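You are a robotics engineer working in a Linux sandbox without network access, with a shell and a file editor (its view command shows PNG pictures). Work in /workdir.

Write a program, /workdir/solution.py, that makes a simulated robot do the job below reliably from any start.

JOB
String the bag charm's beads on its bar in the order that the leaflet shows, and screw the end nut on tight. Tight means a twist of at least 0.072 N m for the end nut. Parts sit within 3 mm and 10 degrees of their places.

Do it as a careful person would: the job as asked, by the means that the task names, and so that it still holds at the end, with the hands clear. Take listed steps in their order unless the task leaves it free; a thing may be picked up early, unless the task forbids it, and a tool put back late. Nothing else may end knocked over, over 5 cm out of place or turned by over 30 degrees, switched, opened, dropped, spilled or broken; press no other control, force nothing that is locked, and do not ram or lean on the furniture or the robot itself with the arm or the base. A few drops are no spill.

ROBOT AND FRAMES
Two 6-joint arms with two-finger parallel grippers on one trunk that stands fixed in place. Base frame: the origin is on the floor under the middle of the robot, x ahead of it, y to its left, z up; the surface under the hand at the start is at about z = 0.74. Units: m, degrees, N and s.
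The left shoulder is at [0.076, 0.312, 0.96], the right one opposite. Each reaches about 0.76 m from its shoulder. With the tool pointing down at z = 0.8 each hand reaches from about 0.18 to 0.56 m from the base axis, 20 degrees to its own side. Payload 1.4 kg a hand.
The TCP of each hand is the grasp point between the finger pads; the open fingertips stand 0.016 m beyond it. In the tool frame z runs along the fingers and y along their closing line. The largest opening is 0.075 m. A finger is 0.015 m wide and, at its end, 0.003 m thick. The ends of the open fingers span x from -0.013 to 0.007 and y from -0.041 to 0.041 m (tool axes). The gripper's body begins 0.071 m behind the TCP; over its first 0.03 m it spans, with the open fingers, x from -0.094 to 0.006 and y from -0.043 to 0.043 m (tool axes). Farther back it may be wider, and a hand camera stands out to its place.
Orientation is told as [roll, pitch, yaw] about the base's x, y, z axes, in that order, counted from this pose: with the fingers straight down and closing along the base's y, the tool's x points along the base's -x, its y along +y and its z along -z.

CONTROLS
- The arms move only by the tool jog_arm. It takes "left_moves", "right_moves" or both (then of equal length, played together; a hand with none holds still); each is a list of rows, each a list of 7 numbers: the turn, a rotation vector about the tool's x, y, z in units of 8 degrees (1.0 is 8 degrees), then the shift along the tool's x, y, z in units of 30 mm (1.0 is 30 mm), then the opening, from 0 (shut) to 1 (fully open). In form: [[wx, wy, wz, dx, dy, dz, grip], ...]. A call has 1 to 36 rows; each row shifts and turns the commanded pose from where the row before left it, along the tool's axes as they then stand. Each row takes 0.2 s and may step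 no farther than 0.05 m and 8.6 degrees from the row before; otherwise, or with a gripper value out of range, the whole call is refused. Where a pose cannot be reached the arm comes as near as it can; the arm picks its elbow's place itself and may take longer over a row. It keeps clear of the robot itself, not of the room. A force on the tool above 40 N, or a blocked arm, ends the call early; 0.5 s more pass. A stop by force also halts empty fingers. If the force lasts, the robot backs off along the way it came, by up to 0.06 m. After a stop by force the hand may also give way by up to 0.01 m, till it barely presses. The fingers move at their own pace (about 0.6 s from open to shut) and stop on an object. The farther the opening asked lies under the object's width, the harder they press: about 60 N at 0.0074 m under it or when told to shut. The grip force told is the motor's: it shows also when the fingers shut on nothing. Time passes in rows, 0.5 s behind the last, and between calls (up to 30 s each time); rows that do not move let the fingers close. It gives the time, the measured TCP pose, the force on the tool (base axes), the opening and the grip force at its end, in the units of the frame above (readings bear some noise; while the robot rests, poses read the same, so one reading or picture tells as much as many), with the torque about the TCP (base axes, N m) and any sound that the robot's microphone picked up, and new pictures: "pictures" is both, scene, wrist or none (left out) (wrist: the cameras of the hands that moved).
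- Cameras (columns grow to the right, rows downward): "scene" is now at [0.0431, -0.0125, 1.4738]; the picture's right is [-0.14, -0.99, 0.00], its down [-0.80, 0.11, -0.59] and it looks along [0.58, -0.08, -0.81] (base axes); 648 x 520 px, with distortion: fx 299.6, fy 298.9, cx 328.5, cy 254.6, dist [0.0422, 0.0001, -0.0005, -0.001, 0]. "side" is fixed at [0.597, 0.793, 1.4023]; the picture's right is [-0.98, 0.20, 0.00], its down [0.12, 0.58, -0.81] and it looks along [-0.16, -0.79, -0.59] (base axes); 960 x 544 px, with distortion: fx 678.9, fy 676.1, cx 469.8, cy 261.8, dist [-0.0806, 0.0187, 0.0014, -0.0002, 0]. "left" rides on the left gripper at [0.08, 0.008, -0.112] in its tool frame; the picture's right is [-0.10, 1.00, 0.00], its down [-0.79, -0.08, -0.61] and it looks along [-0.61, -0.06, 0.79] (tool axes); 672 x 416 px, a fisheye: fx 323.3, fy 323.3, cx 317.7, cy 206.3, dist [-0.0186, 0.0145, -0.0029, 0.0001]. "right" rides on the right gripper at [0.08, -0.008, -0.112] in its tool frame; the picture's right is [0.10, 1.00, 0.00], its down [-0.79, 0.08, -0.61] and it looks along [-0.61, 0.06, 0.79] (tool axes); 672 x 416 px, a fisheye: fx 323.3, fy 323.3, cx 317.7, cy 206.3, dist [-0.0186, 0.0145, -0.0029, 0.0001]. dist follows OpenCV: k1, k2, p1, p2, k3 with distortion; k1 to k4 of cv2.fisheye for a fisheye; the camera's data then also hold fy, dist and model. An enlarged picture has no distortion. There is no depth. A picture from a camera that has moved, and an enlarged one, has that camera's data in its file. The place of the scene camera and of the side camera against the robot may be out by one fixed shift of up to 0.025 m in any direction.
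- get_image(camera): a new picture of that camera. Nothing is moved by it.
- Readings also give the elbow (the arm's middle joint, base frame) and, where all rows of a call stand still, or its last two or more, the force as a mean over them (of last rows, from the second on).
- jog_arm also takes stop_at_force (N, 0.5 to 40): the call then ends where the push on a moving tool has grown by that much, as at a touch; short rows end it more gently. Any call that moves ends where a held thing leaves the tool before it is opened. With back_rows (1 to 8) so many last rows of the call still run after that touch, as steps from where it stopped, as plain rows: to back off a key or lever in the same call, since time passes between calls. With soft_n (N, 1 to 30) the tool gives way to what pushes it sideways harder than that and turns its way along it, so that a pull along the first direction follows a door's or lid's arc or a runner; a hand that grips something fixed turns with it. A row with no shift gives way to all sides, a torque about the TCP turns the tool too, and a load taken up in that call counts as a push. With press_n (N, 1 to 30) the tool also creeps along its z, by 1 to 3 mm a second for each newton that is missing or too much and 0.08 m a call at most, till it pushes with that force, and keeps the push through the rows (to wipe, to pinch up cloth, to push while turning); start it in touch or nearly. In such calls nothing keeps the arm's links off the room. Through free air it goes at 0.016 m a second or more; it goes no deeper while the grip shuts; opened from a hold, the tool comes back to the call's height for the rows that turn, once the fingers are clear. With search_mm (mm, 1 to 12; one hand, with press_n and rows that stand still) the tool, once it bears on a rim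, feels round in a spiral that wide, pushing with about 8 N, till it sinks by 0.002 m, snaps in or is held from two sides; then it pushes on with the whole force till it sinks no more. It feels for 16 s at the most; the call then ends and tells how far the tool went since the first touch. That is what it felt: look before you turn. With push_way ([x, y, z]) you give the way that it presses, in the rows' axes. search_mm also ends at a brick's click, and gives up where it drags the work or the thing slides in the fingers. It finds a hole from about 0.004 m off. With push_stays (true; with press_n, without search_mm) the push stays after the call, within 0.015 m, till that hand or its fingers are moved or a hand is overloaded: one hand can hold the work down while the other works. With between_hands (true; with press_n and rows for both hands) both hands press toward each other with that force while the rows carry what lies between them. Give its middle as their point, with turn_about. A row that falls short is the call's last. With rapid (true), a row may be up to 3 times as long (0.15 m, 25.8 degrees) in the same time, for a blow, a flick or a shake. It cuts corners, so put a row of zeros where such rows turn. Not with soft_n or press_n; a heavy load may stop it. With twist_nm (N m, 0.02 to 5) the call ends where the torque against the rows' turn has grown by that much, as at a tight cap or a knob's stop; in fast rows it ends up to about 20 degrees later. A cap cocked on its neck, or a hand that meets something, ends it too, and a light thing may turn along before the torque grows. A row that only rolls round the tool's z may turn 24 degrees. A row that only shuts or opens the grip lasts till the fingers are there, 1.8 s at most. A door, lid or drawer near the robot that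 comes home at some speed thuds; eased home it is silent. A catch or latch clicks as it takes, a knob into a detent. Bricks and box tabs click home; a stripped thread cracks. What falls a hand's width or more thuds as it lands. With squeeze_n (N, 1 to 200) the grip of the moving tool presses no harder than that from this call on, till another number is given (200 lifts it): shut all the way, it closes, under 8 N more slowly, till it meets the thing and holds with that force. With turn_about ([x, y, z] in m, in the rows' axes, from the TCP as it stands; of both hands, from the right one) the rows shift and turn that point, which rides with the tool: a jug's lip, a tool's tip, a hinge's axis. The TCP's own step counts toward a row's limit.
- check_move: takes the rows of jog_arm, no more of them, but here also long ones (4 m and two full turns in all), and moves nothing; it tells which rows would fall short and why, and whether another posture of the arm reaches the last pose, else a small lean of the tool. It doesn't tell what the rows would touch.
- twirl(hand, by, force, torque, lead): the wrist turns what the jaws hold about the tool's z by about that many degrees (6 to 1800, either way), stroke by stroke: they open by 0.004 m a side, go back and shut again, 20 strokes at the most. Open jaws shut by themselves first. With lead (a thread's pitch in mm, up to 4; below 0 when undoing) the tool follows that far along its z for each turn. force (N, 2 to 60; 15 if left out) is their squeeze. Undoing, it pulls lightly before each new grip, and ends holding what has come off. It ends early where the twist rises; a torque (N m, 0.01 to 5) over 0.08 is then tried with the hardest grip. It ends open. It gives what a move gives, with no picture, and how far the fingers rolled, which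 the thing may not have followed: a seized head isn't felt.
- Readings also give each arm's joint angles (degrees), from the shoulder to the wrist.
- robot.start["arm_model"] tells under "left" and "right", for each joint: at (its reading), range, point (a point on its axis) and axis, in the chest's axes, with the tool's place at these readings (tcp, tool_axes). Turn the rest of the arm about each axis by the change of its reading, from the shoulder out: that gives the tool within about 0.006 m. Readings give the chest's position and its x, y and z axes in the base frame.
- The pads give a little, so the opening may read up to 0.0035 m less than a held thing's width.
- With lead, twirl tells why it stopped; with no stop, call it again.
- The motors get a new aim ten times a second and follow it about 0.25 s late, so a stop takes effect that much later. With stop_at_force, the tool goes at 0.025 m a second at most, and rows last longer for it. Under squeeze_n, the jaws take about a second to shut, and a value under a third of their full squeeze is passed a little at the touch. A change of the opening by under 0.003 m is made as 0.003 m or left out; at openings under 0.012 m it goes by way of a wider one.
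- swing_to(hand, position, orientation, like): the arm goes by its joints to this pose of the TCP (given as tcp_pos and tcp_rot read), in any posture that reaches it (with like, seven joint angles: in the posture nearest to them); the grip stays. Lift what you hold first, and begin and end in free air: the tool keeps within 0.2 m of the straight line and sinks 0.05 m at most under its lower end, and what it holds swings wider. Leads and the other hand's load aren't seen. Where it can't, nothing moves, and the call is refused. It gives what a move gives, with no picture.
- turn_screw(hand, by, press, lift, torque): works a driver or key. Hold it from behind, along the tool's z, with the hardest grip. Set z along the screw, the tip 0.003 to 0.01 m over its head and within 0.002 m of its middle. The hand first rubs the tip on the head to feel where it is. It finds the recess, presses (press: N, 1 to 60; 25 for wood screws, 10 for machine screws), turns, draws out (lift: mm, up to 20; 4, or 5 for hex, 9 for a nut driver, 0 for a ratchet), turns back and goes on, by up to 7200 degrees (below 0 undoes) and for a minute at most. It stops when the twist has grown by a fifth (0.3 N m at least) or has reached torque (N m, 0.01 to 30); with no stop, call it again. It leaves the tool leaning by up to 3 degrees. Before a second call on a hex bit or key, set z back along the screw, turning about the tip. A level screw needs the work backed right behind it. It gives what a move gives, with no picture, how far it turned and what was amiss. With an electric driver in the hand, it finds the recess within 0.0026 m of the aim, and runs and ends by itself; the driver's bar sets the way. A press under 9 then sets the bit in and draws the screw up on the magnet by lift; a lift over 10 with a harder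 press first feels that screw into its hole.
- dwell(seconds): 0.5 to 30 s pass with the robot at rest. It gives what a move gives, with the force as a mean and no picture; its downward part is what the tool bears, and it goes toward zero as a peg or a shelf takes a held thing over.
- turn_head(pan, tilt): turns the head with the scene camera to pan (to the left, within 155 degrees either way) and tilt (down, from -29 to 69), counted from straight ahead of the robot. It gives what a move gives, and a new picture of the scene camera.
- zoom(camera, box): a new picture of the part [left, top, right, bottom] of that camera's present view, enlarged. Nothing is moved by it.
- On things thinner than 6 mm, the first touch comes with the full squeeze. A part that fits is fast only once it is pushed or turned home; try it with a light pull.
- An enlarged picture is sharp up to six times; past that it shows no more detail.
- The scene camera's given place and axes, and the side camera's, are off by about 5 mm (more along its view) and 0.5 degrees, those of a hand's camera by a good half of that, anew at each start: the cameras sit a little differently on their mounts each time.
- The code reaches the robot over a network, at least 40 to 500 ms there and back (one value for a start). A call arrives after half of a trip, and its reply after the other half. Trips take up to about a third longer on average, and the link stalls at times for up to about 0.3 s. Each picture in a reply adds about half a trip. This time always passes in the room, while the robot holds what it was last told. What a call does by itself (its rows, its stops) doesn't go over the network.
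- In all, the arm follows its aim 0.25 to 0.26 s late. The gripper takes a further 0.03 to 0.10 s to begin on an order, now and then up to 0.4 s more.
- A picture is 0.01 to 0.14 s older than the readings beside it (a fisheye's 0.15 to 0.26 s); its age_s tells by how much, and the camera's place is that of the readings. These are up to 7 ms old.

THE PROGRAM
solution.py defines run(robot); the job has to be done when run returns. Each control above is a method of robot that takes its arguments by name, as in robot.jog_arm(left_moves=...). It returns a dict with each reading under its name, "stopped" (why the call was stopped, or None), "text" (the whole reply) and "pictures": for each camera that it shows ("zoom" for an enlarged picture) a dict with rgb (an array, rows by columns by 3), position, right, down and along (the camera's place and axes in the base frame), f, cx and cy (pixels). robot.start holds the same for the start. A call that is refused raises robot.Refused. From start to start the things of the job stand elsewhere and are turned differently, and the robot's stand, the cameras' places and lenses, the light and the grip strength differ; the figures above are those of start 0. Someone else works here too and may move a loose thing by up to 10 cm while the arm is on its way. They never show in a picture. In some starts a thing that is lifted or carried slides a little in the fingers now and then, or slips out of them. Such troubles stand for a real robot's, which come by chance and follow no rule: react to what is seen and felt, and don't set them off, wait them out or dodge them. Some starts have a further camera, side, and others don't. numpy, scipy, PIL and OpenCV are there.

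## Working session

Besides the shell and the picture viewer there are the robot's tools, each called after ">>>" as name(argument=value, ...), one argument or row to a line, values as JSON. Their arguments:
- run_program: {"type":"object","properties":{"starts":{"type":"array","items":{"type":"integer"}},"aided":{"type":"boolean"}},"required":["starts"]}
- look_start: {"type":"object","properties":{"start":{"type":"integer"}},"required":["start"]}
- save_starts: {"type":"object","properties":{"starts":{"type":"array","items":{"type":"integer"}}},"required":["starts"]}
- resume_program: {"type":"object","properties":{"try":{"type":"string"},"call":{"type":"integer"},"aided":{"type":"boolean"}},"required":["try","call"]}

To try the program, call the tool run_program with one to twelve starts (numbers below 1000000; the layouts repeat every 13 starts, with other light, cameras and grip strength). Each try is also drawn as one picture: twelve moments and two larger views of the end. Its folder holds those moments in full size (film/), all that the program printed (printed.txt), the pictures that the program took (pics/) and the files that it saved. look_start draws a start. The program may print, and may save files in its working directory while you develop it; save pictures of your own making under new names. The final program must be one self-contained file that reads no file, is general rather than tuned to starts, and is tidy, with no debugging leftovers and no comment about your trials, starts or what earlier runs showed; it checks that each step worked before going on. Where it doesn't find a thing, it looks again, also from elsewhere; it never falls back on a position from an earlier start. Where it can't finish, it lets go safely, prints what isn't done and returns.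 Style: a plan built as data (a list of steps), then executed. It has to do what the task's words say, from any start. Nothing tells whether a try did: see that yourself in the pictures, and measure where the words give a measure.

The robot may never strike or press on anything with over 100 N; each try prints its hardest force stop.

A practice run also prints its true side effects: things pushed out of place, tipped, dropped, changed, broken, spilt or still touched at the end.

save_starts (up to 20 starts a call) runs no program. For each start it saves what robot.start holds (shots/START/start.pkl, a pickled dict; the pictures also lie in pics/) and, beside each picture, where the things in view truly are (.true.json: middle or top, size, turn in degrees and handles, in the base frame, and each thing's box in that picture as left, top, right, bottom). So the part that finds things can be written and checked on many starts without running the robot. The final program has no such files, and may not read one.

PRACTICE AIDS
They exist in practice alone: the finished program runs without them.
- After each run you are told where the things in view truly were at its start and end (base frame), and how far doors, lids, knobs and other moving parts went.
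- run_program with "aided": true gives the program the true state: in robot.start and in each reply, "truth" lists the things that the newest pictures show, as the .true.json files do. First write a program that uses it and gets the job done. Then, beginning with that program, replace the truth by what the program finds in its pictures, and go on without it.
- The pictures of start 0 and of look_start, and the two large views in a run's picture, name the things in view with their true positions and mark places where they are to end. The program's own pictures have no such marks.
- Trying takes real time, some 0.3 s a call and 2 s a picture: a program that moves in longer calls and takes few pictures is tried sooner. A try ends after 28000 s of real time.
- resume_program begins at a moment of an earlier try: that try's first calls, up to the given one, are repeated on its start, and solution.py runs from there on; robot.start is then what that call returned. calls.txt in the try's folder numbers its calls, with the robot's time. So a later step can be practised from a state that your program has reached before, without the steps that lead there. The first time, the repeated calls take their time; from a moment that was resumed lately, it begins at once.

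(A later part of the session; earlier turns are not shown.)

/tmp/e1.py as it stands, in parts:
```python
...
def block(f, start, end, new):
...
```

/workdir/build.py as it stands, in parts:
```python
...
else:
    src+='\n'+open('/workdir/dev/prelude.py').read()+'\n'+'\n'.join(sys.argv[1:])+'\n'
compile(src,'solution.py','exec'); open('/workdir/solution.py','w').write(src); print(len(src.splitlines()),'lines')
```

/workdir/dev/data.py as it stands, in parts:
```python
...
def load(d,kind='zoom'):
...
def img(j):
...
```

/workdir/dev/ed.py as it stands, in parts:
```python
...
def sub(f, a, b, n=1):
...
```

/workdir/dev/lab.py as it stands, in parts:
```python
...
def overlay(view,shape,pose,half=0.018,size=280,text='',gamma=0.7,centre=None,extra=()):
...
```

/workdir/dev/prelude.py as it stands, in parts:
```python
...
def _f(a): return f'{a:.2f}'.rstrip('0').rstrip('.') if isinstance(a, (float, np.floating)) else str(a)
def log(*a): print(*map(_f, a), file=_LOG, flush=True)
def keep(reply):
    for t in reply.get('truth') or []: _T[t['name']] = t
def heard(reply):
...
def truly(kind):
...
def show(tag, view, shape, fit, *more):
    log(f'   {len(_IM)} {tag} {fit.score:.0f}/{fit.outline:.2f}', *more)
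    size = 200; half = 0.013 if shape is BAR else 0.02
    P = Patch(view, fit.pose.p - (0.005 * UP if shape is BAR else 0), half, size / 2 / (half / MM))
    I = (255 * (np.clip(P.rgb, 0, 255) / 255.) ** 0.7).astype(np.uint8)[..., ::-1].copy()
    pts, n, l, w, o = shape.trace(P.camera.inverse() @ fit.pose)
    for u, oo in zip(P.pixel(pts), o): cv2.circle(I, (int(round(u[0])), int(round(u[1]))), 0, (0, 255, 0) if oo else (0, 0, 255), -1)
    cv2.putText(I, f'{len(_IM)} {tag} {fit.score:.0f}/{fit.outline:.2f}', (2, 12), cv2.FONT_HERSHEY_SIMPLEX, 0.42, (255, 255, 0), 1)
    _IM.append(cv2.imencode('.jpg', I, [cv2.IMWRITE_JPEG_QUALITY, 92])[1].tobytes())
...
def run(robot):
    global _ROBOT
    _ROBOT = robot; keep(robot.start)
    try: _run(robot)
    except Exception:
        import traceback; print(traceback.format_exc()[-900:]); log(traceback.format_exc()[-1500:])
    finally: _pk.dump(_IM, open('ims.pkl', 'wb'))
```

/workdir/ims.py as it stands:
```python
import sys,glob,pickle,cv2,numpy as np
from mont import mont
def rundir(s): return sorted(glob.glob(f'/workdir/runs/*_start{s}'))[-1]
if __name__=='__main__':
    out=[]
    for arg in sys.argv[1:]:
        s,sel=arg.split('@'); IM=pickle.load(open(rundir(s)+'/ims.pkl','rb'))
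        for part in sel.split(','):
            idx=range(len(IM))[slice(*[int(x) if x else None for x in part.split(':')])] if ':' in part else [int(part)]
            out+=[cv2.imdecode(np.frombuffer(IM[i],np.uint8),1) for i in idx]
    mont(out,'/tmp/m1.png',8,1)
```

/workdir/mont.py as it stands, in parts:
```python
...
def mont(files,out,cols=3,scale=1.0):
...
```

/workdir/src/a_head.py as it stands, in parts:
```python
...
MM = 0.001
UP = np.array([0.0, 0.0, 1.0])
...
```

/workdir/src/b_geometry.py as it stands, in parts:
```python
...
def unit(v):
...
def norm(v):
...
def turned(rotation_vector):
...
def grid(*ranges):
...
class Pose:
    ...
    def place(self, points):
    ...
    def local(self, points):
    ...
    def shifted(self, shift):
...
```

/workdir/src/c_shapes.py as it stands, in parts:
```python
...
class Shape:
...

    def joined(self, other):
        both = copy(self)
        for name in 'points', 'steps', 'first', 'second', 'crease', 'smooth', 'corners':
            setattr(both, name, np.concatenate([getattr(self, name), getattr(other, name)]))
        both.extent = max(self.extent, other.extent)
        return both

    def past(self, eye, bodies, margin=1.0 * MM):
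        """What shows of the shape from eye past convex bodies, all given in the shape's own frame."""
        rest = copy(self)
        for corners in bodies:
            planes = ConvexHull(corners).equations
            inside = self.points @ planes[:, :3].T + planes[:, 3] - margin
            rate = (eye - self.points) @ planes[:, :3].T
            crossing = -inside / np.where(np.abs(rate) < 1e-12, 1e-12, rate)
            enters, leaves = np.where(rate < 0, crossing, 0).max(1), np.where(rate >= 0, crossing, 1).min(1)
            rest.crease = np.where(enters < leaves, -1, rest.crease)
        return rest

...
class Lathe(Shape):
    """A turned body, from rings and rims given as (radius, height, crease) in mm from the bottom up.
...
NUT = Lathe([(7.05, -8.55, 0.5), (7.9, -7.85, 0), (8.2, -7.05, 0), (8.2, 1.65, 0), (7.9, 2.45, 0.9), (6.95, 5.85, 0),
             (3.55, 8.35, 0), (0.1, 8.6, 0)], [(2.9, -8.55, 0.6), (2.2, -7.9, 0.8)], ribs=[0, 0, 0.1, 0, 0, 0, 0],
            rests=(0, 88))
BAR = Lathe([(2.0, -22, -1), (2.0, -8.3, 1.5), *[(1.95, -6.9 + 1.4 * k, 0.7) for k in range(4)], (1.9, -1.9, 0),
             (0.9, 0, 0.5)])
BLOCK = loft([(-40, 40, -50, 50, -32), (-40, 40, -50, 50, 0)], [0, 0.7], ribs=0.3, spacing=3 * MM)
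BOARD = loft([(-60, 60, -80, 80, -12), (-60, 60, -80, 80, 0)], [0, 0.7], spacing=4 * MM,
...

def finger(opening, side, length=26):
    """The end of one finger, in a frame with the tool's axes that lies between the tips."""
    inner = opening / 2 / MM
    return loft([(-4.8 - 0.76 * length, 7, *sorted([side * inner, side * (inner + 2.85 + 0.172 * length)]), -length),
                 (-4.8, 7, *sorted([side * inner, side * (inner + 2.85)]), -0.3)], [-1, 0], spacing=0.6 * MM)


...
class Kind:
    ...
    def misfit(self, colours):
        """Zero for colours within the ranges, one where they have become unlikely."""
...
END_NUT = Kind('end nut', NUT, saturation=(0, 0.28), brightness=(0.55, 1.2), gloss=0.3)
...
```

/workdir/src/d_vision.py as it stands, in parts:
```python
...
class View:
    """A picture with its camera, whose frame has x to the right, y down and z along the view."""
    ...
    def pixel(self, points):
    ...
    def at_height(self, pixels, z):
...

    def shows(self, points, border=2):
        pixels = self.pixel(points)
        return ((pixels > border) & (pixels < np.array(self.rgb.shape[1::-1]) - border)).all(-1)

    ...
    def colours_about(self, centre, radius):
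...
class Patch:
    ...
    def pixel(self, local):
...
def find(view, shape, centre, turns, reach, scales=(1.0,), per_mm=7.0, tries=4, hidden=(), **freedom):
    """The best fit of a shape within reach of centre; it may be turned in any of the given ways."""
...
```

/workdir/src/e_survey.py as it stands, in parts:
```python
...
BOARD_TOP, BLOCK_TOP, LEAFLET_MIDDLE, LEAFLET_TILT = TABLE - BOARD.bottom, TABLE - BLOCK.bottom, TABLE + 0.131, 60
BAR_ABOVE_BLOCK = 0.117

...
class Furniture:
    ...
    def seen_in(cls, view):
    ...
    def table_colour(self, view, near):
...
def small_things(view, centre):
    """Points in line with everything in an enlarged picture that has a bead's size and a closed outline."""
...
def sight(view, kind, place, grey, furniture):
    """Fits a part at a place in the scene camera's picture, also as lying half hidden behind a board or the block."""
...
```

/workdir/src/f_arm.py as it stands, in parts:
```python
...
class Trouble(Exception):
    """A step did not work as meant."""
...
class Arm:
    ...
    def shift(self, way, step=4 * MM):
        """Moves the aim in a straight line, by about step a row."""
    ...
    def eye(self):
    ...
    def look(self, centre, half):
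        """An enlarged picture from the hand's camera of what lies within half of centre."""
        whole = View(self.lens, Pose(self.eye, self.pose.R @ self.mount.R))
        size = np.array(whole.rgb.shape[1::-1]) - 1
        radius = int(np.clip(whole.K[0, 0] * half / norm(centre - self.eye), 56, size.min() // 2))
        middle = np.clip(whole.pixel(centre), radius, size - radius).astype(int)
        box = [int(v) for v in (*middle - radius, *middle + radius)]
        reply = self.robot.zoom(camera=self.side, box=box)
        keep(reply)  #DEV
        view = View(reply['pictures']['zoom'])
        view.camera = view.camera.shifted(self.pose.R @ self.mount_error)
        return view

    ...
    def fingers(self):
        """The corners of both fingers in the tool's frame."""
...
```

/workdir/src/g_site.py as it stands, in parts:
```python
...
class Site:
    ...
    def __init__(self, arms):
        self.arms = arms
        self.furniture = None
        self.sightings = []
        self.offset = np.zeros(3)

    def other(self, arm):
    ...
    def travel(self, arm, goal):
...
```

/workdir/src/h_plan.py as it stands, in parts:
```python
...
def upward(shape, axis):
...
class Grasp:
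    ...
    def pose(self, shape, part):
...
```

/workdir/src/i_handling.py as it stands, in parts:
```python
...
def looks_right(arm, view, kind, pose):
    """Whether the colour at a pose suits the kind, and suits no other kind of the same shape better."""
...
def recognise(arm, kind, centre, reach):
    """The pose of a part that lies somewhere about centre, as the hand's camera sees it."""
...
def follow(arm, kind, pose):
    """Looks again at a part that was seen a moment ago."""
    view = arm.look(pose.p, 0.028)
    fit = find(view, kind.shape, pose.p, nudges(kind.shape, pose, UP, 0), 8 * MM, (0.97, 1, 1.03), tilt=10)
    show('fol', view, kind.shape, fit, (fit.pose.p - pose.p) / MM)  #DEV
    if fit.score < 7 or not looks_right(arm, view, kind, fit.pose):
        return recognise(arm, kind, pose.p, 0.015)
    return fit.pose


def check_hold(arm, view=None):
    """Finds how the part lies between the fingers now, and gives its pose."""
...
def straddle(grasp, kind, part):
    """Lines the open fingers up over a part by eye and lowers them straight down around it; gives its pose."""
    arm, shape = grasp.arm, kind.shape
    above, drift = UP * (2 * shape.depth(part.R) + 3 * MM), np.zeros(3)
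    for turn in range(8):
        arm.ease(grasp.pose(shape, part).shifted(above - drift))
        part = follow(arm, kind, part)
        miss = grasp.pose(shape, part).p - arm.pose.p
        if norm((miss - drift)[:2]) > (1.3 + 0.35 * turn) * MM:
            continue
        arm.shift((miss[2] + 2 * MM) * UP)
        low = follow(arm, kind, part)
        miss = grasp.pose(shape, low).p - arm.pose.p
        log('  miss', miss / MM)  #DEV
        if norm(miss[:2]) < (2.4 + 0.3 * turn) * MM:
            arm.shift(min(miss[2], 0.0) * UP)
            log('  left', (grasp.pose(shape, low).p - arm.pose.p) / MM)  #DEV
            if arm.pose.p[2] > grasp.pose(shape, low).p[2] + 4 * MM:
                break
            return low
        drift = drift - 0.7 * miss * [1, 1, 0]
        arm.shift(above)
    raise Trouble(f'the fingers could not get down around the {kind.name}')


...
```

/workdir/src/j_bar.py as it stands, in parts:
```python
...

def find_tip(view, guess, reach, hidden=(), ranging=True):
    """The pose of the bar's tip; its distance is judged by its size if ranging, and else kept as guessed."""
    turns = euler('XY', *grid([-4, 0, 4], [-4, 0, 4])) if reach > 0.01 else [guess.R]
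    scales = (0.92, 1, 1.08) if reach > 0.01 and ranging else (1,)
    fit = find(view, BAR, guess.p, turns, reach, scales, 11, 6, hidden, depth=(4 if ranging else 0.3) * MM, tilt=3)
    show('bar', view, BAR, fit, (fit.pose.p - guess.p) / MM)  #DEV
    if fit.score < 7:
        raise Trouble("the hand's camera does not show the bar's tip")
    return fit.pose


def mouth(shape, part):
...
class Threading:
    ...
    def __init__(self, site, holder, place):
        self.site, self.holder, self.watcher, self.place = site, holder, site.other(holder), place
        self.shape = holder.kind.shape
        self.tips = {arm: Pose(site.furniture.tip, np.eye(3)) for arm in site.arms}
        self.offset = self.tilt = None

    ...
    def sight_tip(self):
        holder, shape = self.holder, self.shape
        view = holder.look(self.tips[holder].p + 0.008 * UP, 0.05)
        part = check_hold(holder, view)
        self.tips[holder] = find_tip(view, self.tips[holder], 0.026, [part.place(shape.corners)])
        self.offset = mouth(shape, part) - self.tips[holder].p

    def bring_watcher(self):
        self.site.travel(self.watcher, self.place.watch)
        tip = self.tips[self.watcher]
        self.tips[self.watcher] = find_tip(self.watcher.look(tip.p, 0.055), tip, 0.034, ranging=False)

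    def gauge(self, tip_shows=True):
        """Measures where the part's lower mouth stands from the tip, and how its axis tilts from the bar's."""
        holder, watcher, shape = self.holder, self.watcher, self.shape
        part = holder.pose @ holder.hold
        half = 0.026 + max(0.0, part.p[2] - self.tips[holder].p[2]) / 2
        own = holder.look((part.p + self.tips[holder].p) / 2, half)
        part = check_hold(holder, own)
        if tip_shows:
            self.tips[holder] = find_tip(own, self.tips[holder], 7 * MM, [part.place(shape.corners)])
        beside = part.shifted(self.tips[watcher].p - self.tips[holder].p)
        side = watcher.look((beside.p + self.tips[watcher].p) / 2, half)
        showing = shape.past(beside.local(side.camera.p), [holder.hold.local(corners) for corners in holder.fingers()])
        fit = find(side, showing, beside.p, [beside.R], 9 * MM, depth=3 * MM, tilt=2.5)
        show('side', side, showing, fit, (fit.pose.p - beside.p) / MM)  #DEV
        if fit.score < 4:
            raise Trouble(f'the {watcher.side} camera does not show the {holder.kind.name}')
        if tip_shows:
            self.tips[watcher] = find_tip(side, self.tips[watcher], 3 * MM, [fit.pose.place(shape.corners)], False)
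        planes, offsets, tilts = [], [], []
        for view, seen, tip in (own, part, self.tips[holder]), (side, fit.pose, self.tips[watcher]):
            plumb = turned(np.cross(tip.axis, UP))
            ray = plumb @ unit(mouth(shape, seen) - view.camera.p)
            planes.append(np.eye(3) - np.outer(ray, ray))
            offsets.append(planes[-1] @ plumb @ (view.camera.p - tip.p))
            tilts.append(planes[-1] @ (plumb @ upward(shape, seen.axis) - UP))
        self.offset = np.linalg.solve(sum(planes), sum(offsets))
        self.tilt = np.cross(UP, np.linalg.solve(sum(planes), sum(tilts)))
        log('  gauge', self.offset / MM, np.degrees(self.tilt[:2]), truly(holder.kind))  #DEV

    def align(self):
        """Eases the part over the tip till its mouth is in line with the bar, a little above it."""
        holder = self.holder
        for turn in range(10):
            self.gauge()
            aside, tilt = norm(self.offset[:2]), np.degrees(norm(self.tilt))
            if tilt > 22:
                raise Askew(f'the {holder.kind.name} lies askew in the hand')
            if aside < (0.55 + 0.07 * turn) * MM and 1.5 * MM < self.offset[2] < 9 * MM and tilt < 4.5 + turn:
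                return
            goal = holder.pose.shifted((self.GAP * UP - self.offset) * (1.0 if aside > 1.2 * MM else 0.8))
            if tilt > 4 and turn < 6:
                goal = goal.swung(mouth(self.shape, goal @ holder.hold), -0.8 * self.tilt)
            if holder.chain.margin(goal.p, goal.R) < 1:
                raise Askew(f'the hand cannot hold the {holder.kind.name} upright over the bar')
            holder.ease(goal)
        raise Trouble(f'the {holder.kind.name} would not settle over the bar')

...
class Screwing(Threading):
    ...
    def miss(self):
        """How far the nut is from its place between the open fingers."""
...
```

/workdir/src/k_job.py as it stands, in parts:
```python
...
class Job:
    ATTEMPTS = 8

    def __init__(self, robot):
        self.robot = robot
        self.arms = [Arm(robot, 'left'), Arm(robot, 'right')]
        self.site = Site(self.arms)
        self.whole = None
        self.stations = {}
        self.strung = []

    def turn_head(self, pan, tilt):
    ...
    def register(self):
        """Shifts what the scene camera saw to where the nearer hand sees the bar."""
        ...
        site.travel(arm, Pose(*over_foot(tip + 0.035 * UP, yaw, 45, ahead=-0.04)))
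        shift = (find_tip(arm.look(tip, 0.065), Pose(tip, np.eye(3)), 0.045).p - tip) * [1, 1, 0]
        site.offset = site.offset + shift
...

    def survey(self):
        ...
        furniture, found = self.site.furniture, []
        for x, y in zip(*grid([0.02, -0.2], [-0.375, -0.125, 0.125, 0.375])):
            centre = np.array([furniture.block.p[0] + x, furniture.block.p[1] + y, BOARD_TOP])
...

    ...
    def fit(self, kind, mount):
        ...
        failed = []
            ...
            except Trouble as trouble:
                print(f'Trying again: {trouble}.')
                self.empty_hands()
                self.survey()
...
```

```bash
cd /workdir && awk '/===== white/,/===== pink/' runs/019_start3/log.txt | head -12 | cut -c1-140; awk '/===== purple/,/===== black/' runs/019_start3/log.txt | head -48 | cut -c1-140
```

```text
===== white
 grasp right 108 35 0 0 1.36 True
   75 rec 47/0.49 True
 seen [ 1.2 -5.6  0.1] 4.6 T[490, -125, 747]|0
 grasp right 108 35 0 0 0.16 True
   76 fol 32/0.42 [-3.6 -0.4 -1. ]
   77 fol 33/0.44 [-0.2 -0.   0.2]
   78 fol 30/0.48 [-1.6  0.2 -0.3]
   79 rec 30/0.48 False
   80 rec 6/0.23 True
   81 rec -0/0.27 True
survey yel32 bla32 gre32 whi29 red27 pin22 pur17 end10
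===== purple
 grasp left -6 45 0 0 0.14 True
   181 rec 40/0.66 True
 seen [ 4.9  3.7 -2. ] 1.86 T[643, 211, 748]|0
 grasp left -6 45 0 0 -1.36 True
   182 fol 39/0.68 [-0.5 -0.9  0.6]
   183 fol 38/0.66 [ 0.4 -1.   0.3]
  miss [ 0.7 -0.7 -2.4]
  left [ 0.3 -0.7 -1.3]
   184 hold 36/0.64 [ 3.1 -0.4  8.9] [ 0. -0.  1.] 18.5
   185 hold 33/0.58 [ 2.8 -2.2  9.7] [-0. -0.  1.] 18.5
   186 bar 28/0.81 [  3.5 -13.1  -1.4]
   187 bar 26/0.74 [0.6 0.4 2. ]
   188 hold 34/0.62 [ 3.8 -2.1 10.1] [-0. -0.  1.] 18.5
   189 bar 27/0.75 [-2.2  0.6  0.2]
   190 side 15/0.61 [ 1.5  0.7 -2.5]
   191 bar 26/0.72 [-0.2  0.   0.1]
  gauge [ 1.1  9.7 23.9] [1.2 3.5] T[552, -36, 921]|0
   192 hold 34/0.60 [ 2.6 -0.9  9.2] [-0. -0.  1.] 18.5
   193 bar 27/0.73 [0.8 2.  2.1]
   194 side 14/0.75 [ 3.5 -0.9 -1.2]
   195 bar 25/0.69 [ 0.1 -0.1 -0.1]
  gauge [-1.3 -1.6  5.8] [2.7 4. ] T[550, -46, 903]|0
   196 hold 34/0.60 [ 3.1 -1.7  9.8] [-0.1  0.   1. ] 18.5
   197 bar 23/0.76 [-1.  -0.4 -6. ]
   198 side 16/0.70 [ 2.7  0.  -7.6]
   199 bar 26/0.70 [-0.  -0.   0.1]
  gauge [1.2 0.1 7.9] [0.4 0.7] T[551, -43, 902]|4
   200 hold 30/0.57 [ 4.4 -2.7 10.6] [-0.1  0.   1. ] 18.5
   201 bar 24/0.78 [-0.9 -0.9 -0.8]
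   202 side 15/0.61 [ 2.5 -0.  -7.5]
   203 bar 24/0.68 [-0.1  0.   0.1]
  gauge [ 0.7 -0.2  4.1] [0.4 0.8] T[550, -43, 898]|4
   204 hold 32/0.56 [2.7 0.2 9.6] [-0.1  0.   1. ] 18.5
   205 side 4/0.36 [ 1.1 -3.2 -8.4]
  put [ 0.4 -0.   0.7] -36 45
  touch [ 1.4 -0.5 -0.3  0.2  0.6 -0.9  2.9  2.7]
  now T[451, -20, 748]|0
survey bla33 gre30 red25 pur23
 grasp right 36 40 0 0 0.03 True
   206 rec 47/0.70 True
 seen [-5.4 -1.9  6.7] 3.14 T[451, -20, 748]|0
 grasp right 36 40 0 0 -1.47 True
   207 fol 43/0.71 [-0.9  1.7 -0.6]
   208 fol 43/0.70 [-0.3 -0.   0.1]
   209 fol 42/0.71 [ 1.7  2.8 -0.8]
  miss [ 1.7  3.4 -2.8]
   210 fol 44/0.71 [-0.1  0.3  0. ]
```

```bash
cd /workdir && python ims.py 3@75:82,193,196:206 0@209,212,215:219 && awk '/===== black/,/===== nut/' runs/019_start3/log.txt | head -24 | cut -c1-140
```

```text
===== black
 grasp right 6 40 0 0 0.19 True
   286 rec 43/0.57 True
 seen [  0.4 -16.7   6. ] 3.37 T[591, -235, 757]|0
 grasp right 6 40 0 0 -1.19 True
   287 fol 45/0.66 [-1.6  1.4 -1.9]
   288 fol 43/0.59 [-0.   0.6  0.2]
   289 fol 44/0.64 [ 0.1 -0.4  0.1]
   290 fol 43/0.61 [-1.   0.6 -0.3]
  miss [-2.7  0.5 -3.2]
  left [-3.8  0.9 -1.4]
   291 hold 35/0.55 [ 6.2  2.4 11.9] [-0.  0.  1.] 14.3
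   292 hold 41/0.58 [ 5.5 -2.3 12. ] [-0.  0.  1.] 14.3
   293 bar 20/0.64 [-1.3 -4.7  6.7]
   294 bar 6/0.38 [-3.9 -1.9  4.7]
  put [ 0.4 -0.   0.7] 36 40
  touch [ 0.8 -0.6  1.   0.3  1.1  2.6]
  now T[454, -26, 745]|0
survey gre30 bla29 red25
 grasp right 36 40 0 0 0.09 True
   295 rec 43/0.55 True
 seen [-5.5 -2.7  6.3] 3.26 T[454, -26, 745]|0
 grasp right 36 40 0 0 -1.2 True
   296 fol 46/0.69 [-2.4  1.1 -0.4]
```

View /tmp/m1.png

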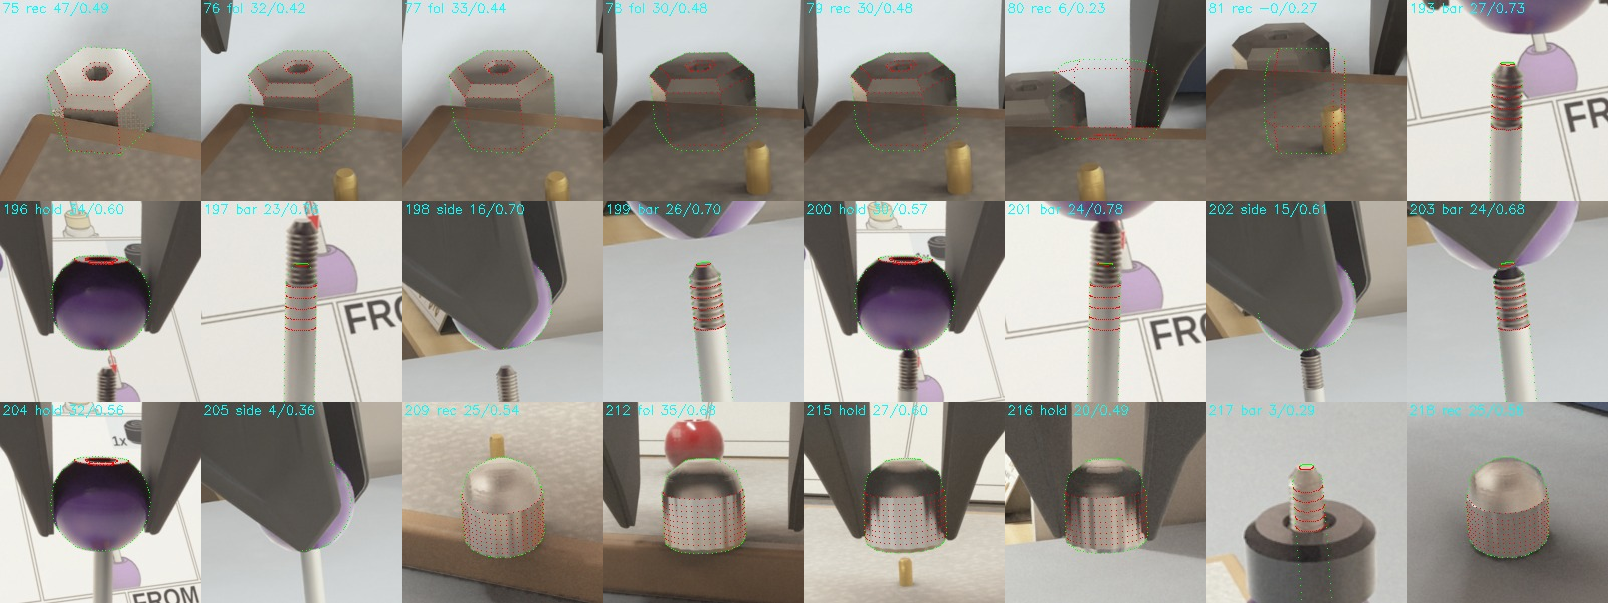

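```bash
cd /workdir && cat dev/data.py; ls runs/019_start3/pics | wc -l; ls runs/019_start3/pics | tail -8; du -sh runs/019_start3; cat runs/019_start3/pics/$(ls runs/019_start3/pics | grep json | grep -v true| tail -1) | head -c 700; cat /tmp/c.py; df -h /workdir | tail -1
```

```text
import glob,json,pickle,cv2,numpy as np
def load(d,kind='zoom'):
    out=[]
    for f in sorted(glob.glob(f'{d}/pics/*_{kind}.png'),key=lambda f:int(f.split('/')[-1].split('_')[0])):
        j=json.load(open(f[:-4]+'.json')); j['file']=f; out.append(j)
    return out
def img(j):
    j=dict(j); j['rgb']=cv2.imread(j['file'])[...,::-1].copy(); return j
RUNS=sorted(glob.glob('/workdir/runs/017_*'))+['/workdir/runs/016_start25']
def dataset(runs=RUNS):
    for d in runs:
        L=pickle.load(open(d+'/log.pkl','rb')); Z=load(d)
        for m,z in zip(L['meta'],Z): m['pic']=z
        L['dir']=d; L['start']=int(d.split('start')[-1]); yield L
def truth(L,name):
    for k,t in L['T'].items():
        if name in k: return t
666
595_zoom.json
595_zoom.png
596_zoom.json
596_zoom.png
597_zoom.json
597_zoom.png
598_zoom.json
598_zoom.png
152M	runs/019_start3
{"position": [0.0422, 0.0078, 1.4723], "right": [0.0886, -0.9961, 0.0], "down": [-0.8152, -0.0725, -0.5747], "along": [0.5724, 0.0509, -0.8184], "f": 1855.1, "cx": 1073.0, "cy": -120.3, "age_s": 0.038}exec(open('/workdir/dev/lab.py').read())
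K={k.name:k for k in BEADS+[END_NUT]}; ims=[]
for o in pickle.load(open('/tmp/sv.pkl','rb')):
    S=[]
    for n,p,R,s,pic in o['S']: x=Sighting(K[n],Pose(p,R),s); x.pic=pic; S.append(x)
    S=apart(S,0.012); off=np.array([0.55,0,0])*[1,0,0]-o['F'][2]*[1,0,0]; s=f"{o['start']%13:2d} b{len(o['F'][1])} "
    E={n:[(x,np.array(t['centre'])-x.pose.p) for x in S if x.kind.name==n] for n,t in o['T'].items() if n in K}
    off=np.median([e[0][1] for e in E.values() if e],axis=0)
    for n in ['gold spacer bead','teal round bead','white hexagon bead','pink melon bead','yellow cube bead','purple round bead','black spacer bead','end nut']:
        good=[x for x,e in E[n] if norm(e-off)<0.012]; bad=[x for x,e in E[n] if norm(e-off)>=0.012]
        tt=o['T'][n]['tilt']; tt=min(tt,180-tt); ft=good and angle_between(good[0].pose.axis,UP); ft=good and min(ft,180-ft)
        s+=f"{n[:2]} {good[0].score if good else 0:2.0f}/{bad[0].score if bad else 0:2.0f}{'T' if good and abs(ft-tt)>20 else ' '} "
        if not good or good[0].score<14:
            L=[L for L in dataset() if L['start']==o['start']][0]; c=np.array(o['T'][n]['centre'])-off
            V=[View(img(m['pic'])) for m in L['meta'] if m['what']=='tile']; v=min(V,key=lambda v:norm(v.pixel(c)-[324,260]))
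            ims.append(overlay(v,None,Pose(c,np.eye(3)),half=0.025,size=150,text=f"{o['start']%13} {n[:5]}"))
        if not good or good[0].score<14 or (bad and bad[0].score>0.6*good[0].score):
            for x in good[:1]+bad[:1]: ims.append(overlay(View(img(x.pic)),x.kind.shape,x.pose,half=0.025,size=150,text=f"{o['start']%13} {n[:5]} {x.score:.0f} {'ok' if x in good else 'BAD'}"))
    print(s,len(S),(off*1e3).round(0),np.round(o['dt']))
if ims: mont(ims[:40],'/tmp/m1.png',10,1)
/dev/vda        252G  2.6G   79G   4% /
```

```bash
cd /workdir && cat > /tmp/n.py <<'EOF'
exec(open('/workdir/dev/lab.py').read())
Z=load('/workdir/runs/019_start3'); ims=[]
c=np.array([0.521,-0.289,0.76])
scene=[z for z in Z if z['position'][2]>1.3]
V=[View(img(z)) for z in scene[:1]]
F=Furniture.seen_in(V[0]); off=np.array([0.55,-0.045,0])-F.block.p*[1,1,0]; print(off)
for z in scene[1:9]+scene[-8:]:
    v=View(img(z)); p=c-off
    if v.shows(p,30):
        g=F.table_colour(v,p); s=sight(v,END_NUT,p,g,F); col=v.colours_about(s.pose.p,5.5*MM)/g
        sp=small_things(v,v.at_height([324,260],0.752)); d=[norm(v.pixel(q)-v.pixel(p)) for q in sp]
        print(round(s.score),END_NUT.misfit(col),cv2.cvtColor(np.float32([[np.median(col,0)]]),cv2.COLOR_RGB2HSV)[0,0],np.argmin(d),np.min(d),len(d))
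        ims.append(overlay(v,None,s.pose,half=0.05,size=300)); ims.append(overlay(v,NUT,s.pose,half=0.025,size=300))
mont(ims,'/tmp/m1.png',4,1)
EOF
python /tmp/n.py
```

```text
[ 0.02 -0.01  0.  ]Traceback (most recent call last):
  File "/tmp/n.py", line 14, in <module>
    mont(ims,'/tmp/m1.png',4,1)
    ~~~~^^^^^^^^^^^^^^^^^^^^^^^
  File "/workdir/mont.py", line 7, in mont
    h=max(i.shape[0] for i in ims); w=max(i.shape[1] for i in ims)
ValueError: max() iterable argument is empty
```

View /tmp/m1.png

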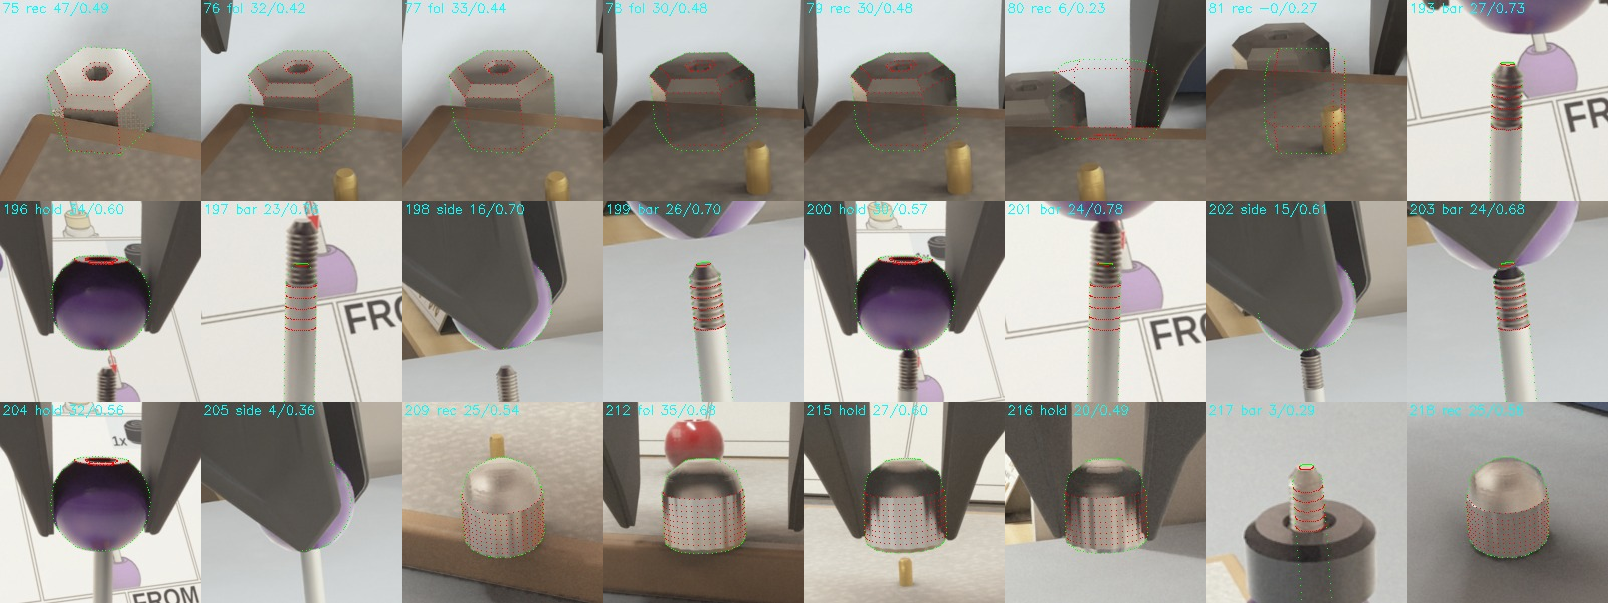

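```bash
cd /workdir && cat > /tmp/n0.py <<'EOF'
exec(open('/workdir/dev/lab.py').read())
Z=load('/workdir/runs/019_start3'); print(len(Z))
c=np.array([0.521-0.02,-0.289+0.01,0.76])
scene=[z for z in Z if z['position'][2]>1.3]; print(len(scene))
for z in scene[:9]:
    v=View(img(z)); print(z['file'][-13:],v.rgb.shape,v.pixel(c),v.at_height([324,260],0.752))
EOF
python /tmp/n0.py
```

```text
319
97
/004_zoom.png (520, 648, 3) [545.03 341.4 ] [0.63 0.05 0.75]
/017_zoom.png (520, 648, 3) [ 26.62 325.73] [ 0.55 -0.4   0.75]
/018_zoom.png (520, 648, 3) [630.11 362.2 ] [ 0.55 -0.15  0.75]
/019_zoom.png (520, 648, 3) [1178.81  398.49] [0.55 0.09 0.75]
/020_zoom.png (520, 648, 3) [1800.63  450.67] [0.55 0.34 0.75]
/021_zoom.png (520, 648, 3) [ -68.31 -169.48] [ 0.33 -0.4   0.75]
/023_zoom.png (520, 648, 3) [571.27 -76.38] [ 0.33 -0.15  0.75]
/024_zoom.png (520, 648, 3) [1133.41  -18.05] [0.33 0.1  0.75]
/025_zoom.png (520, 648, 3) [1801.49    5.  ] [0.33 0.34 0.75]
```

```bash
cd /workdir && cat > /tmp/e2.py <<'EOF'
exec(open('/workdir/dev/ed.py').read())
block('src/c_shapes.py','    def joined(','    def past(','''    def joined(self, other, shift=0.0):
        both = copy(self)
        for name in 'points', 'corners', 'steps', 'first', 'second', 'crease', 'smooth':
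            more = getattr(other, name) + shift if name in ('points', 'corners') else getattr(other, name)
            setattr(both, name, np.concatenate([getattr(self, name), more]))
        both.extent = max(self.extent, other.extent)
        return both

''')
block('src/c_shapes.py','BAR = Lathe','BLOCK = loft','')
sub('src/c_shapes.py','def finger(','''def bar_end(free, bead=None, shown=22):
    """The top of the bar as it shows over the last bead, whose top lies free under the tip."""
    thread = [(2.0, -8.3, 2.5), *[(1.95, -6.9 + 1.4 * k, 1.3) for k in range(4)], (1.9, -1.9, 0), (0.9, 0, 1.0)]
    end = Lathe([(2.0, -min(free / MM, shown), -1)] + [ring for ring in thread if ring[1] > 1 - free / MM])
    if bead and not bead.sides and free < shown * MM:
        end = end.joined(bead, -(free + bead.top) * UP)
        end.crease = np.where(end.points[:, 2] > -shown * MM, end.crease, -1)
    end.extent = shown * MM
    return end


def finger(''')
sub('src/e_survey.py','BAR_ABOVE_BLOCK = 0.117','BAR_ABOVE_BLOCK, BAR_LENGTH = 0.117, 0.113')
sub('src/g_site.py','''        self.sightings = []
        self.offset = np.zeros(3)
''','''        self.sightings, self.strung = [], []
        self.offset = np.zeros(3)

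    @property
    def free(self):
        """How much of the bar stands over the beads."""
        return BAR_LENGTH - sum(2 * kind.shape.top for kind in self.strung)

    @property
    def bar(self):
        return bar_end(self.free, self.strung[-1].shape if self.strung else None)
''')
sub('src/i_handling.py','''    if fit.score < 7 or not looks_right(arm, view, kind, fit.pose):
        return recognise(arm, kind, pose.p, 0.015)
    return fit.pose
''','''    return fit.pose if fit.score > 9 else recognise(arm, kind, pose.p, 0.015)
''')
sub('src/i_handling.py','arm.shift(min(miss[2], 0.0) * UP)','arm.shift(min(miss[2] - 0.7 * MM, 0.0) * UP)')
sub('src/j_bar.py','def find_tip(view, guess','def find_tip(view, bar, guess')
sub('src/j_bar.py','find(view, BAR,','find(view, bar,')
sub('src/j_bar.py',"show('bar', view, BAR,","show('bar', view, bar,")
sub('src/j_bar.py',"find_tip(view, self.tips[holder], 0.026","find_tip(view, self.bar, self.tips[holder], 0.026")
sub('src/j_bar.py',"self.shape = holder.kind.shape","self.shape, self.bar = holder.kind.shape, site.bar")
block('src/j_bar.py','    def bring_watcher','    def align','''    def bring_watcher(self):
        watcher = self.watcher
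        self.site.travel(watcher, self.place.watch)
        view = watcher.look(self.tips[watcher].p, 0.055)
        self.tips[watcher] = find_tip(view, self.bar, self.tips[watcher], 0.034, ranging=False)
        self.between = self.tips[watcher].p - self.tips[self.holder].p

    def gauge(self, tip_shows=True):
        """Measures where the part's lower mouth stands from the tip, and how its axis tilts from the bar's."""
        holder, watcher, shape = self.holder, self.watcher, self.shape
        part = holder.pose @ holder.hold
        half = 0.026 + max(0.0, part.p[2] - self.tips[holder].p[2]) / 2
        own = holder.look((part.p + self.tips[holder].p) / 2, half)
        part = check_hold(holder, own)
        beside = part.shifted(self.between)
        side = watcher.look((beside.p + self.tips[watcher].p) / 2, half)
        showing = shape.past(beside.local(side.camera.p), [holder.hold.local(corners) for corners in holder.fingers()])
        fit = find(side, showing, beside.p, [beside.R], (9 if self.tilt is None else 5) * MM, depth=2 * MM, tilt=2.5)
        show('side', side, showing, fit, (fit.pose.p - beside.p) / MM)  #DEV
        if fit.score < 3:
            raise Trouble(f'the {watcher.side} camera does not show the {holder.kind.name}')
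        self.between = side.level_with(fit.pose.p, beside.p) - part.p
        if tip_shows:
            self.tips[holder] = find_tip(own, self.bar, self.tips[holder], 7 * MM, [part.place(shape.corners)])
            self.tips[watcher] = find_tip(side, self.bar, self.tips[watcher], 3 * MM, [fit.pose.place(shape.corners)],
                                          ranging=False)
        planes, offsets, tilts = [], [], []
        for view, seen, tip in (own, part, self.tips[holder]), (side, fit.pose, self.tips[watcher]):
            plumb = turned(np.cross(tip.axis, UP))
            ray = plumb @ unit(mouth(shape, seen) - view.camera.p)
            across = unit(np.cross(ray, UP))
            planes.append(np.outer(across, across) if view is own else np.eye(3) - np.outer(ray, ray))
            offsets.append(planes[-1] @ plumb @ (view.camera.p - tip.p))
            tilts.append(planes[-1] @ (plumb @ upward(shape, seen.axis) - UP))
        self.offset = np.linalg.solve(sum(planes), sum(offsets))
        self.tilt = np.cross(UP, np.linalg.solve(sum(planes) + 9 * np.outer(UP, UP), sum(tilts)))
        log('  gauge', self.offset / MM, np.degrees(self.tilt[:2]), truly(holder.kind))  #DEV

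''')
sub('src/j_bar.py',"self.offset = self.tilt = None","self.offset = self.tilt = self.between = None")
sub('src/d_vision.py','    def shows(','''    def level_with(self, point, other):
        """Where the line of sight through a point is as far from the camera as another point."""
        return self.camera.p + unit(point - self.camera.p) * norm(other - self.camera.p)

    def shows(''')
sub('src/k_job.py',"find_tip(arm.look(tip, 0.065), Pose","find_tip(arm.look(tip, 0.065), site.bar, Pose")
sub('src/k_job.py',"grid([0.02, -0.2], [-0.375, -0.125, 0.125, 0.375])","grid([0.03, -0.16], np.arange(-0.38, 0.4, 0.19))")
sub('src/k_job.py',"        self.strung = []\n","")
sub('src/k_job.py',"self.strung","self.site.strung",0)
sub('dev/prelude.py',"def keep(reply):\n","_Z = [0]; _META = []\ndef keep(reply):\n    _Z[0] += 'zoom' in reply.get('pictures', {})\n")
sub('dev/prelude.py',"half = 0.013 if shape is BAR else 0.02","half = 0.015 if tag == 'bar' else 0.02\n    if not hasattr(view, 'n'): view.n = _Z[0] - 1\n    _META.append(dict(tag=tag, n=view.n, cam=(view.camera.p, view.camera.R), p=fit.pose.p, R=fit.pose.R, score=fit.score, job=_JOB[0]))")
sub('dev/prelude.py',"0.005 * UP if shape is BAR","0.006 * UP if tag == 'bar'")
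sub('dev/prelude.py',"def log(*a): print(","_JOB = ['']\ndef log(*a):\n    if a[0] == '=====': _JOB[0] = a[1]\n    print(")
sub('dev/prelude.py',"finally: _pk.dump(_IM, open('ims.pkl', 'wb'))","finally: _pk.dump(_IM, open('ims.pkl', 'wb')); _pk.dump(_META, open('meta.pkl', 'wb'))")
sub('src/f_arm.py',"        view = View(reply['pictures']['zoom'])\n","        view = View(reply['pictures']['zoom'])\n        view.n = _Z[0] - 1  #DEV\n")
sub('src/k_job.py',"print(f'Trying again: {trouble}.')","print(f'Trying again: {trouble}.')\n                log('!!', trouble)  #DEV")
sub('src/k_job.py',"ATTEMPTS = 8","ATTEMPTS = 5")
EOF
python /tmp/e2.py && python build.py "ORDER=['gold','teal','white','pink','yellow','purple','black','nut']"
```

```text
1665 lines
```

>>> run_program(
  starts=[0,1,3,7],
  aided=true,
)

```text
start 0: the program ran to its end; ended at 611 s after 392 calls; force stops 0; side effects: none; picture: runs/020_start0/film.png
truly, at the start (base frame, m): gold spacer bead middle [0.56, 0.209, 0.757], turned -131.0 degrees; teal round bead middle [0.568, -0.191, 0.76], turned 21.0 degrees; white hexagon bead middle [0.528, -0.19, 0.759], turned -69.0 degrees; pink melon bead middle [0.551, 0.113, 0.762], turned 86.0 degrees; yellow cube bead middle [0.581, 0.294, 0.748], turned 105.0 degrees; purple round bead middle [0.484, 0.22, 0.76], turned 172.0 degrees; black spacer bead middle [0.471, -0.129, 0.745], turned -89.0 degrees; end nut middle [0.482, -0.178, 0.76], turned -145.0 degrees
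truly, at the end (base frame, m): gold spacer bead middle [0.551, 0.005, 0.781], turned -150.0 degrees; teal round bead middle [0.551, 0.005, 0.794], turned 28.0 degrees; white hexagon bead middle [0.55, 0.004, 0.81], turned -72.0 degrees; pink melon bead middle [0.55, 0.004, 0.828], turned 93.0 degrees; yellow cube bead middle [0.551, 0.004, 0.847], turned 120.0 degrees; purple round bead middle [0.551, 0.005, 0.863], turned 135.0 degrees; black spacer bead middle [0.55, 0.005, 0.877], turned -68.0 degrees; end nut middle [0.537, -0.124, 0.76], turned -146.0 degrees; bead board middle [0.54, 0.175, 0.749], turned -90.0 degrees; bead board middle [0.539, -0.166, 0.749], turned -90.0 degrees; green hexagon bead middle [0.512, 0.125, 0.759], turned -90.0 degrees
Trying again: the fingers could not get down around the purple round bead.
Trying again: the end nut is not where it was seen.
Trying again: the end nut was not found.
Trying again: the end nut was not found.
Trying again: the end nut was not found.
Trying again: the end nut was not found.
Traceback (most recent call last):
  File "solution.py", line 1660, in run
    try: _run(robot)
         ~~~~^^^^^^^
  File "solution.py", line 1623, in run
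    job.fit(END_NUT, screw_nut) if name == 'nut' else job.string(next(kind for kind in BEADS if kind.name.startswith(name)))
    ~~~~~~~^^^^^^^^^^^^^^^^^^^^
  File "solution.py", line 1601, in fit
    raise Trouble(f'the {kind.name} could not be put on the bar')
<run_path>.Trouble: the end nut could not be put on the bar

start 1: the program ran to its end; ended at 1344 s after 816 calls; force stops 0; side effects: none; picture: runs/020_start1/film.png
truly, at the start (base frame, m): gold spacer bead middle [0.542, 0.15, 0.757], turned 75.0 degrees; teal round bead middle [0.624, -0.177, 0.749], turned -33.0 degrees; white hexagon bead middle [0.592, -0.086, 0.749], turned 101.0 degrees; pink melon bead middle [0.525, 0.25, 0.762], turned 155.0 degrees; yellow cube bead middle [0.474, 0.27, 0.76], turned 86.0 degrees; purple round bead middle [0.577, 0.136, 0.76], turned -70.0 degrees; black spacer bead middle [0.469, -0.185, 0.747], turned 91.0 degrees; end nut middle [0.487, -0.021, 0.748], turned -117.0 degrees; green hexagon bead middle [0.498, 0.154, 0.759], turned -90.0 degrees; bead board middle [0.529, -0.143, 0.749], turned -80.0 degrees; red round bead middle [0.553, -0.114, 0.76], turned -80.0 degrees; bead board middle [0.526, 0.204, 0.749], turned -90.0 degrees; charm bar middle [0.55, 0.055, 0.819], turned -90.0 degrees; beading block middle [0.55, 0.055, 0.756], turned -90.0 degrees
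truly, at the end (base frame, m): gold spacer bead middle [0.55, 0.055, 0.781], turned 66.0 degrees; teal round bead middle [0.549, 0.055, 0.794], turned -118.0 degrees; white hexagon bead middle [0.55, 0.055, 0.81], turned 61.0 degrees; pink melon bead middle [0.55, 0.055, 0.828], turned 136.0 degrees; yellow cube bead middle [0.55, 0.054, 0.847], turned 17.0 degrees; purple round bead middle [0.55, 0.055, 0.863], turned -82.0 degrees; black spacer bead middle [0.55, 0.055, 0.877], turned 85.0 degrees; end nut middle [0.55, 0.055, 0.89], turned 105.0 degrees; bead board middle [0.529, -0.143, 0.749], turned -80.0 degrees; red round bead middle [0.552, -0.114, 0.76], turned -80.0 degrees; bead board middle [0.528, 0.203, 0.749], turned -91.0 degrees; green hexagon bead middle [0.499, 0.153, 0.759], turned -91.0 degrees
Trying again: the left arm stopped: stopped in row 11 (left hand): the held thing left the tool; the commanded pose is now the measured one.
Trying again: no hand can take the end nut where it lies.
Trying again: no hand can take the end nut where it lies.
Traceback (most recent call last):
  File "solution.py", line 1660, in run
    try: _run(robot)
         ~~~~^^^^^^^
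  File "solution.py", line 1623, in run
    job.fit(END_NUT, screw_nut) if name == 'nut' else job.string(next(kind for kind in BEADS if kind.name.startswith(name)))
    ~~~~~~~^^^^^^^^^^^^^^^^^^^^
  File "solution.py", line 1601, in fit
    raise Trouble(f'the {kind.name} could not be put on the bar')
<run_path>.Trouble: the end nut could not be put on the bar

start 3: the program ran to its end; ended at 1137 s after 671 calls; force stops 0; side effects: none; picture: runs/020_start3/film.png
truly, at the start (base frame, m): gold spacer bead middle [0.524, 0.202, 0.757], turned 150.0 degrees; teal round bead middle [0.526, -0.25, 0.76], turned -66.0 degrees; white hexagon bead middle [0.49, -0.125, 0.747], turned -81.0 degrees; pink melon bead middle [0.544, 0.153, 0.762], turned -90.0 degrees; yellow cube bead middle [0.485, 0.2, 0.76], turned 99.0 degrees; purple round bead middle [0.643, 0.211, 0.748], turned -105.0 degrees; black spacer bead middle [0.589, -0.234, 0.757], turned -15.0 degrees; end nut middle [0.52, -0.29, 0.76], turned 160.0 degrees; bead board middle [0.54, -0.215, 0.749], turned -90.0 degrees
truly, at the end (base frame, m): gold spacer bead middle [0.55, -0.044, 0.781], turned 139.0 degrees; teal round bead middle [0.55, -0.044, 0.794], turned -59.0 degrees; white hexagon bead middle [0.55, -0.044, 0.81], turned 173.0 degrees; pink melon bead middle [0.55, -0.044, 0.828], turned -91.0 degrees; yellow cube bead middle [0.55, -0.044, 0.847], turned 103.0 degrees; purple round bead middle [0.55, -0.044, 0.863], turned -96.0 degrees; black spacer bead middle [0.55, -0.044, 0.877], turned -11.0 degrees; end nut middle [0.55, -0.045, 0.89], turned 95.0 degrees; bead board middle [0.517, 0.128, 0.749], turned -89.0 degrees; bead board middle [0.543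, -0.216, 0.749], turned -91.0 degrees; green hexagon bead middle [0.489, 0.077, 0.759], turned -89.0 degrees
Trying again: the hand's camera does not show the bar's tip.

start 7: the program ran to its end; ended at 1075 s after 646 calls; force stops 0; side effects: none; picture: runs/020_start7/film.png
truly, at the start (base frame, m): gold spacer bead middle [0.609, 0.068, 0.747], turned -166.0 degrees; teal round bead middle [0.495, -0.255, 0.76], turned 89.0 degrees; white hexagon bead middle [0.443, -0.155, 0.75], turned -117.0 degrees; pink melon bead middle [0.514, 0.199, 0.762], turned 20.0 degrees; yellow cube bead middle [0.548, 0.128, 0.76], turned -67.0 degrees; purple round bead middle [0.422, 0.184, 0.749], turned 68.0 degrees; black spacer bead middle [0.526, -0.173, 0.757], turned 176.0 degrees; end nut middle [0.496, -0.216, 0.76], turned -7.0 degrees; bead board middle [0.531, -0.239, 0.749], turned -95.0 degrees; charm bar middle [0.55, -0.045, 0.819], turned -90.0 degrees; red round bead middle [0.561, -0.216, 0.76], turned -95.0 degrees; beading block middle [0.55, -0.045, 0.756], turned -90.0 degrees; green hexagon bead middle [0.512, 0.075, 0.759], turned -90.0 degrees
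truly, at the end (base frame, m): gold spacer bead middle [0.55, -0.045, 0.781], turned 135.0 degrees; teal round bead middle [0.55, -0.045, 0.794], turned 99.0 degrees; white hexagon bead middle [0.55, -0.045, 0.81], turned -126.0 degrees; pink melon bead middle [0.55, -0.045, 0.828], turned 21.0 degrees; yellow cube bead middle [0.55, -0.044, 0.847], turned -80.0 degrees; purple round bead middle [0.55, -0.045, 0.863], turned 56.0 degrees; black spacer bead middle [0.55, -0.045, 0.877], turned 170.0 degrees; end nut middle [0.55, -0.045, 0.89], turned -1.0 degrees; bead board middle [0.531, -0.239, 0.749], turned -95.0 degrees; bead board middle [0.539, 0.125, 0.749], turned -91.0 degrees; red round bead middle [0.561, -0.216, 0.76], turned -95.0 degrees; green hexagon bead middle [0.51, 0.076, 0.759], turned -91.0 degrees
Trying again: the white hexagon bead is not where it was seen.
```

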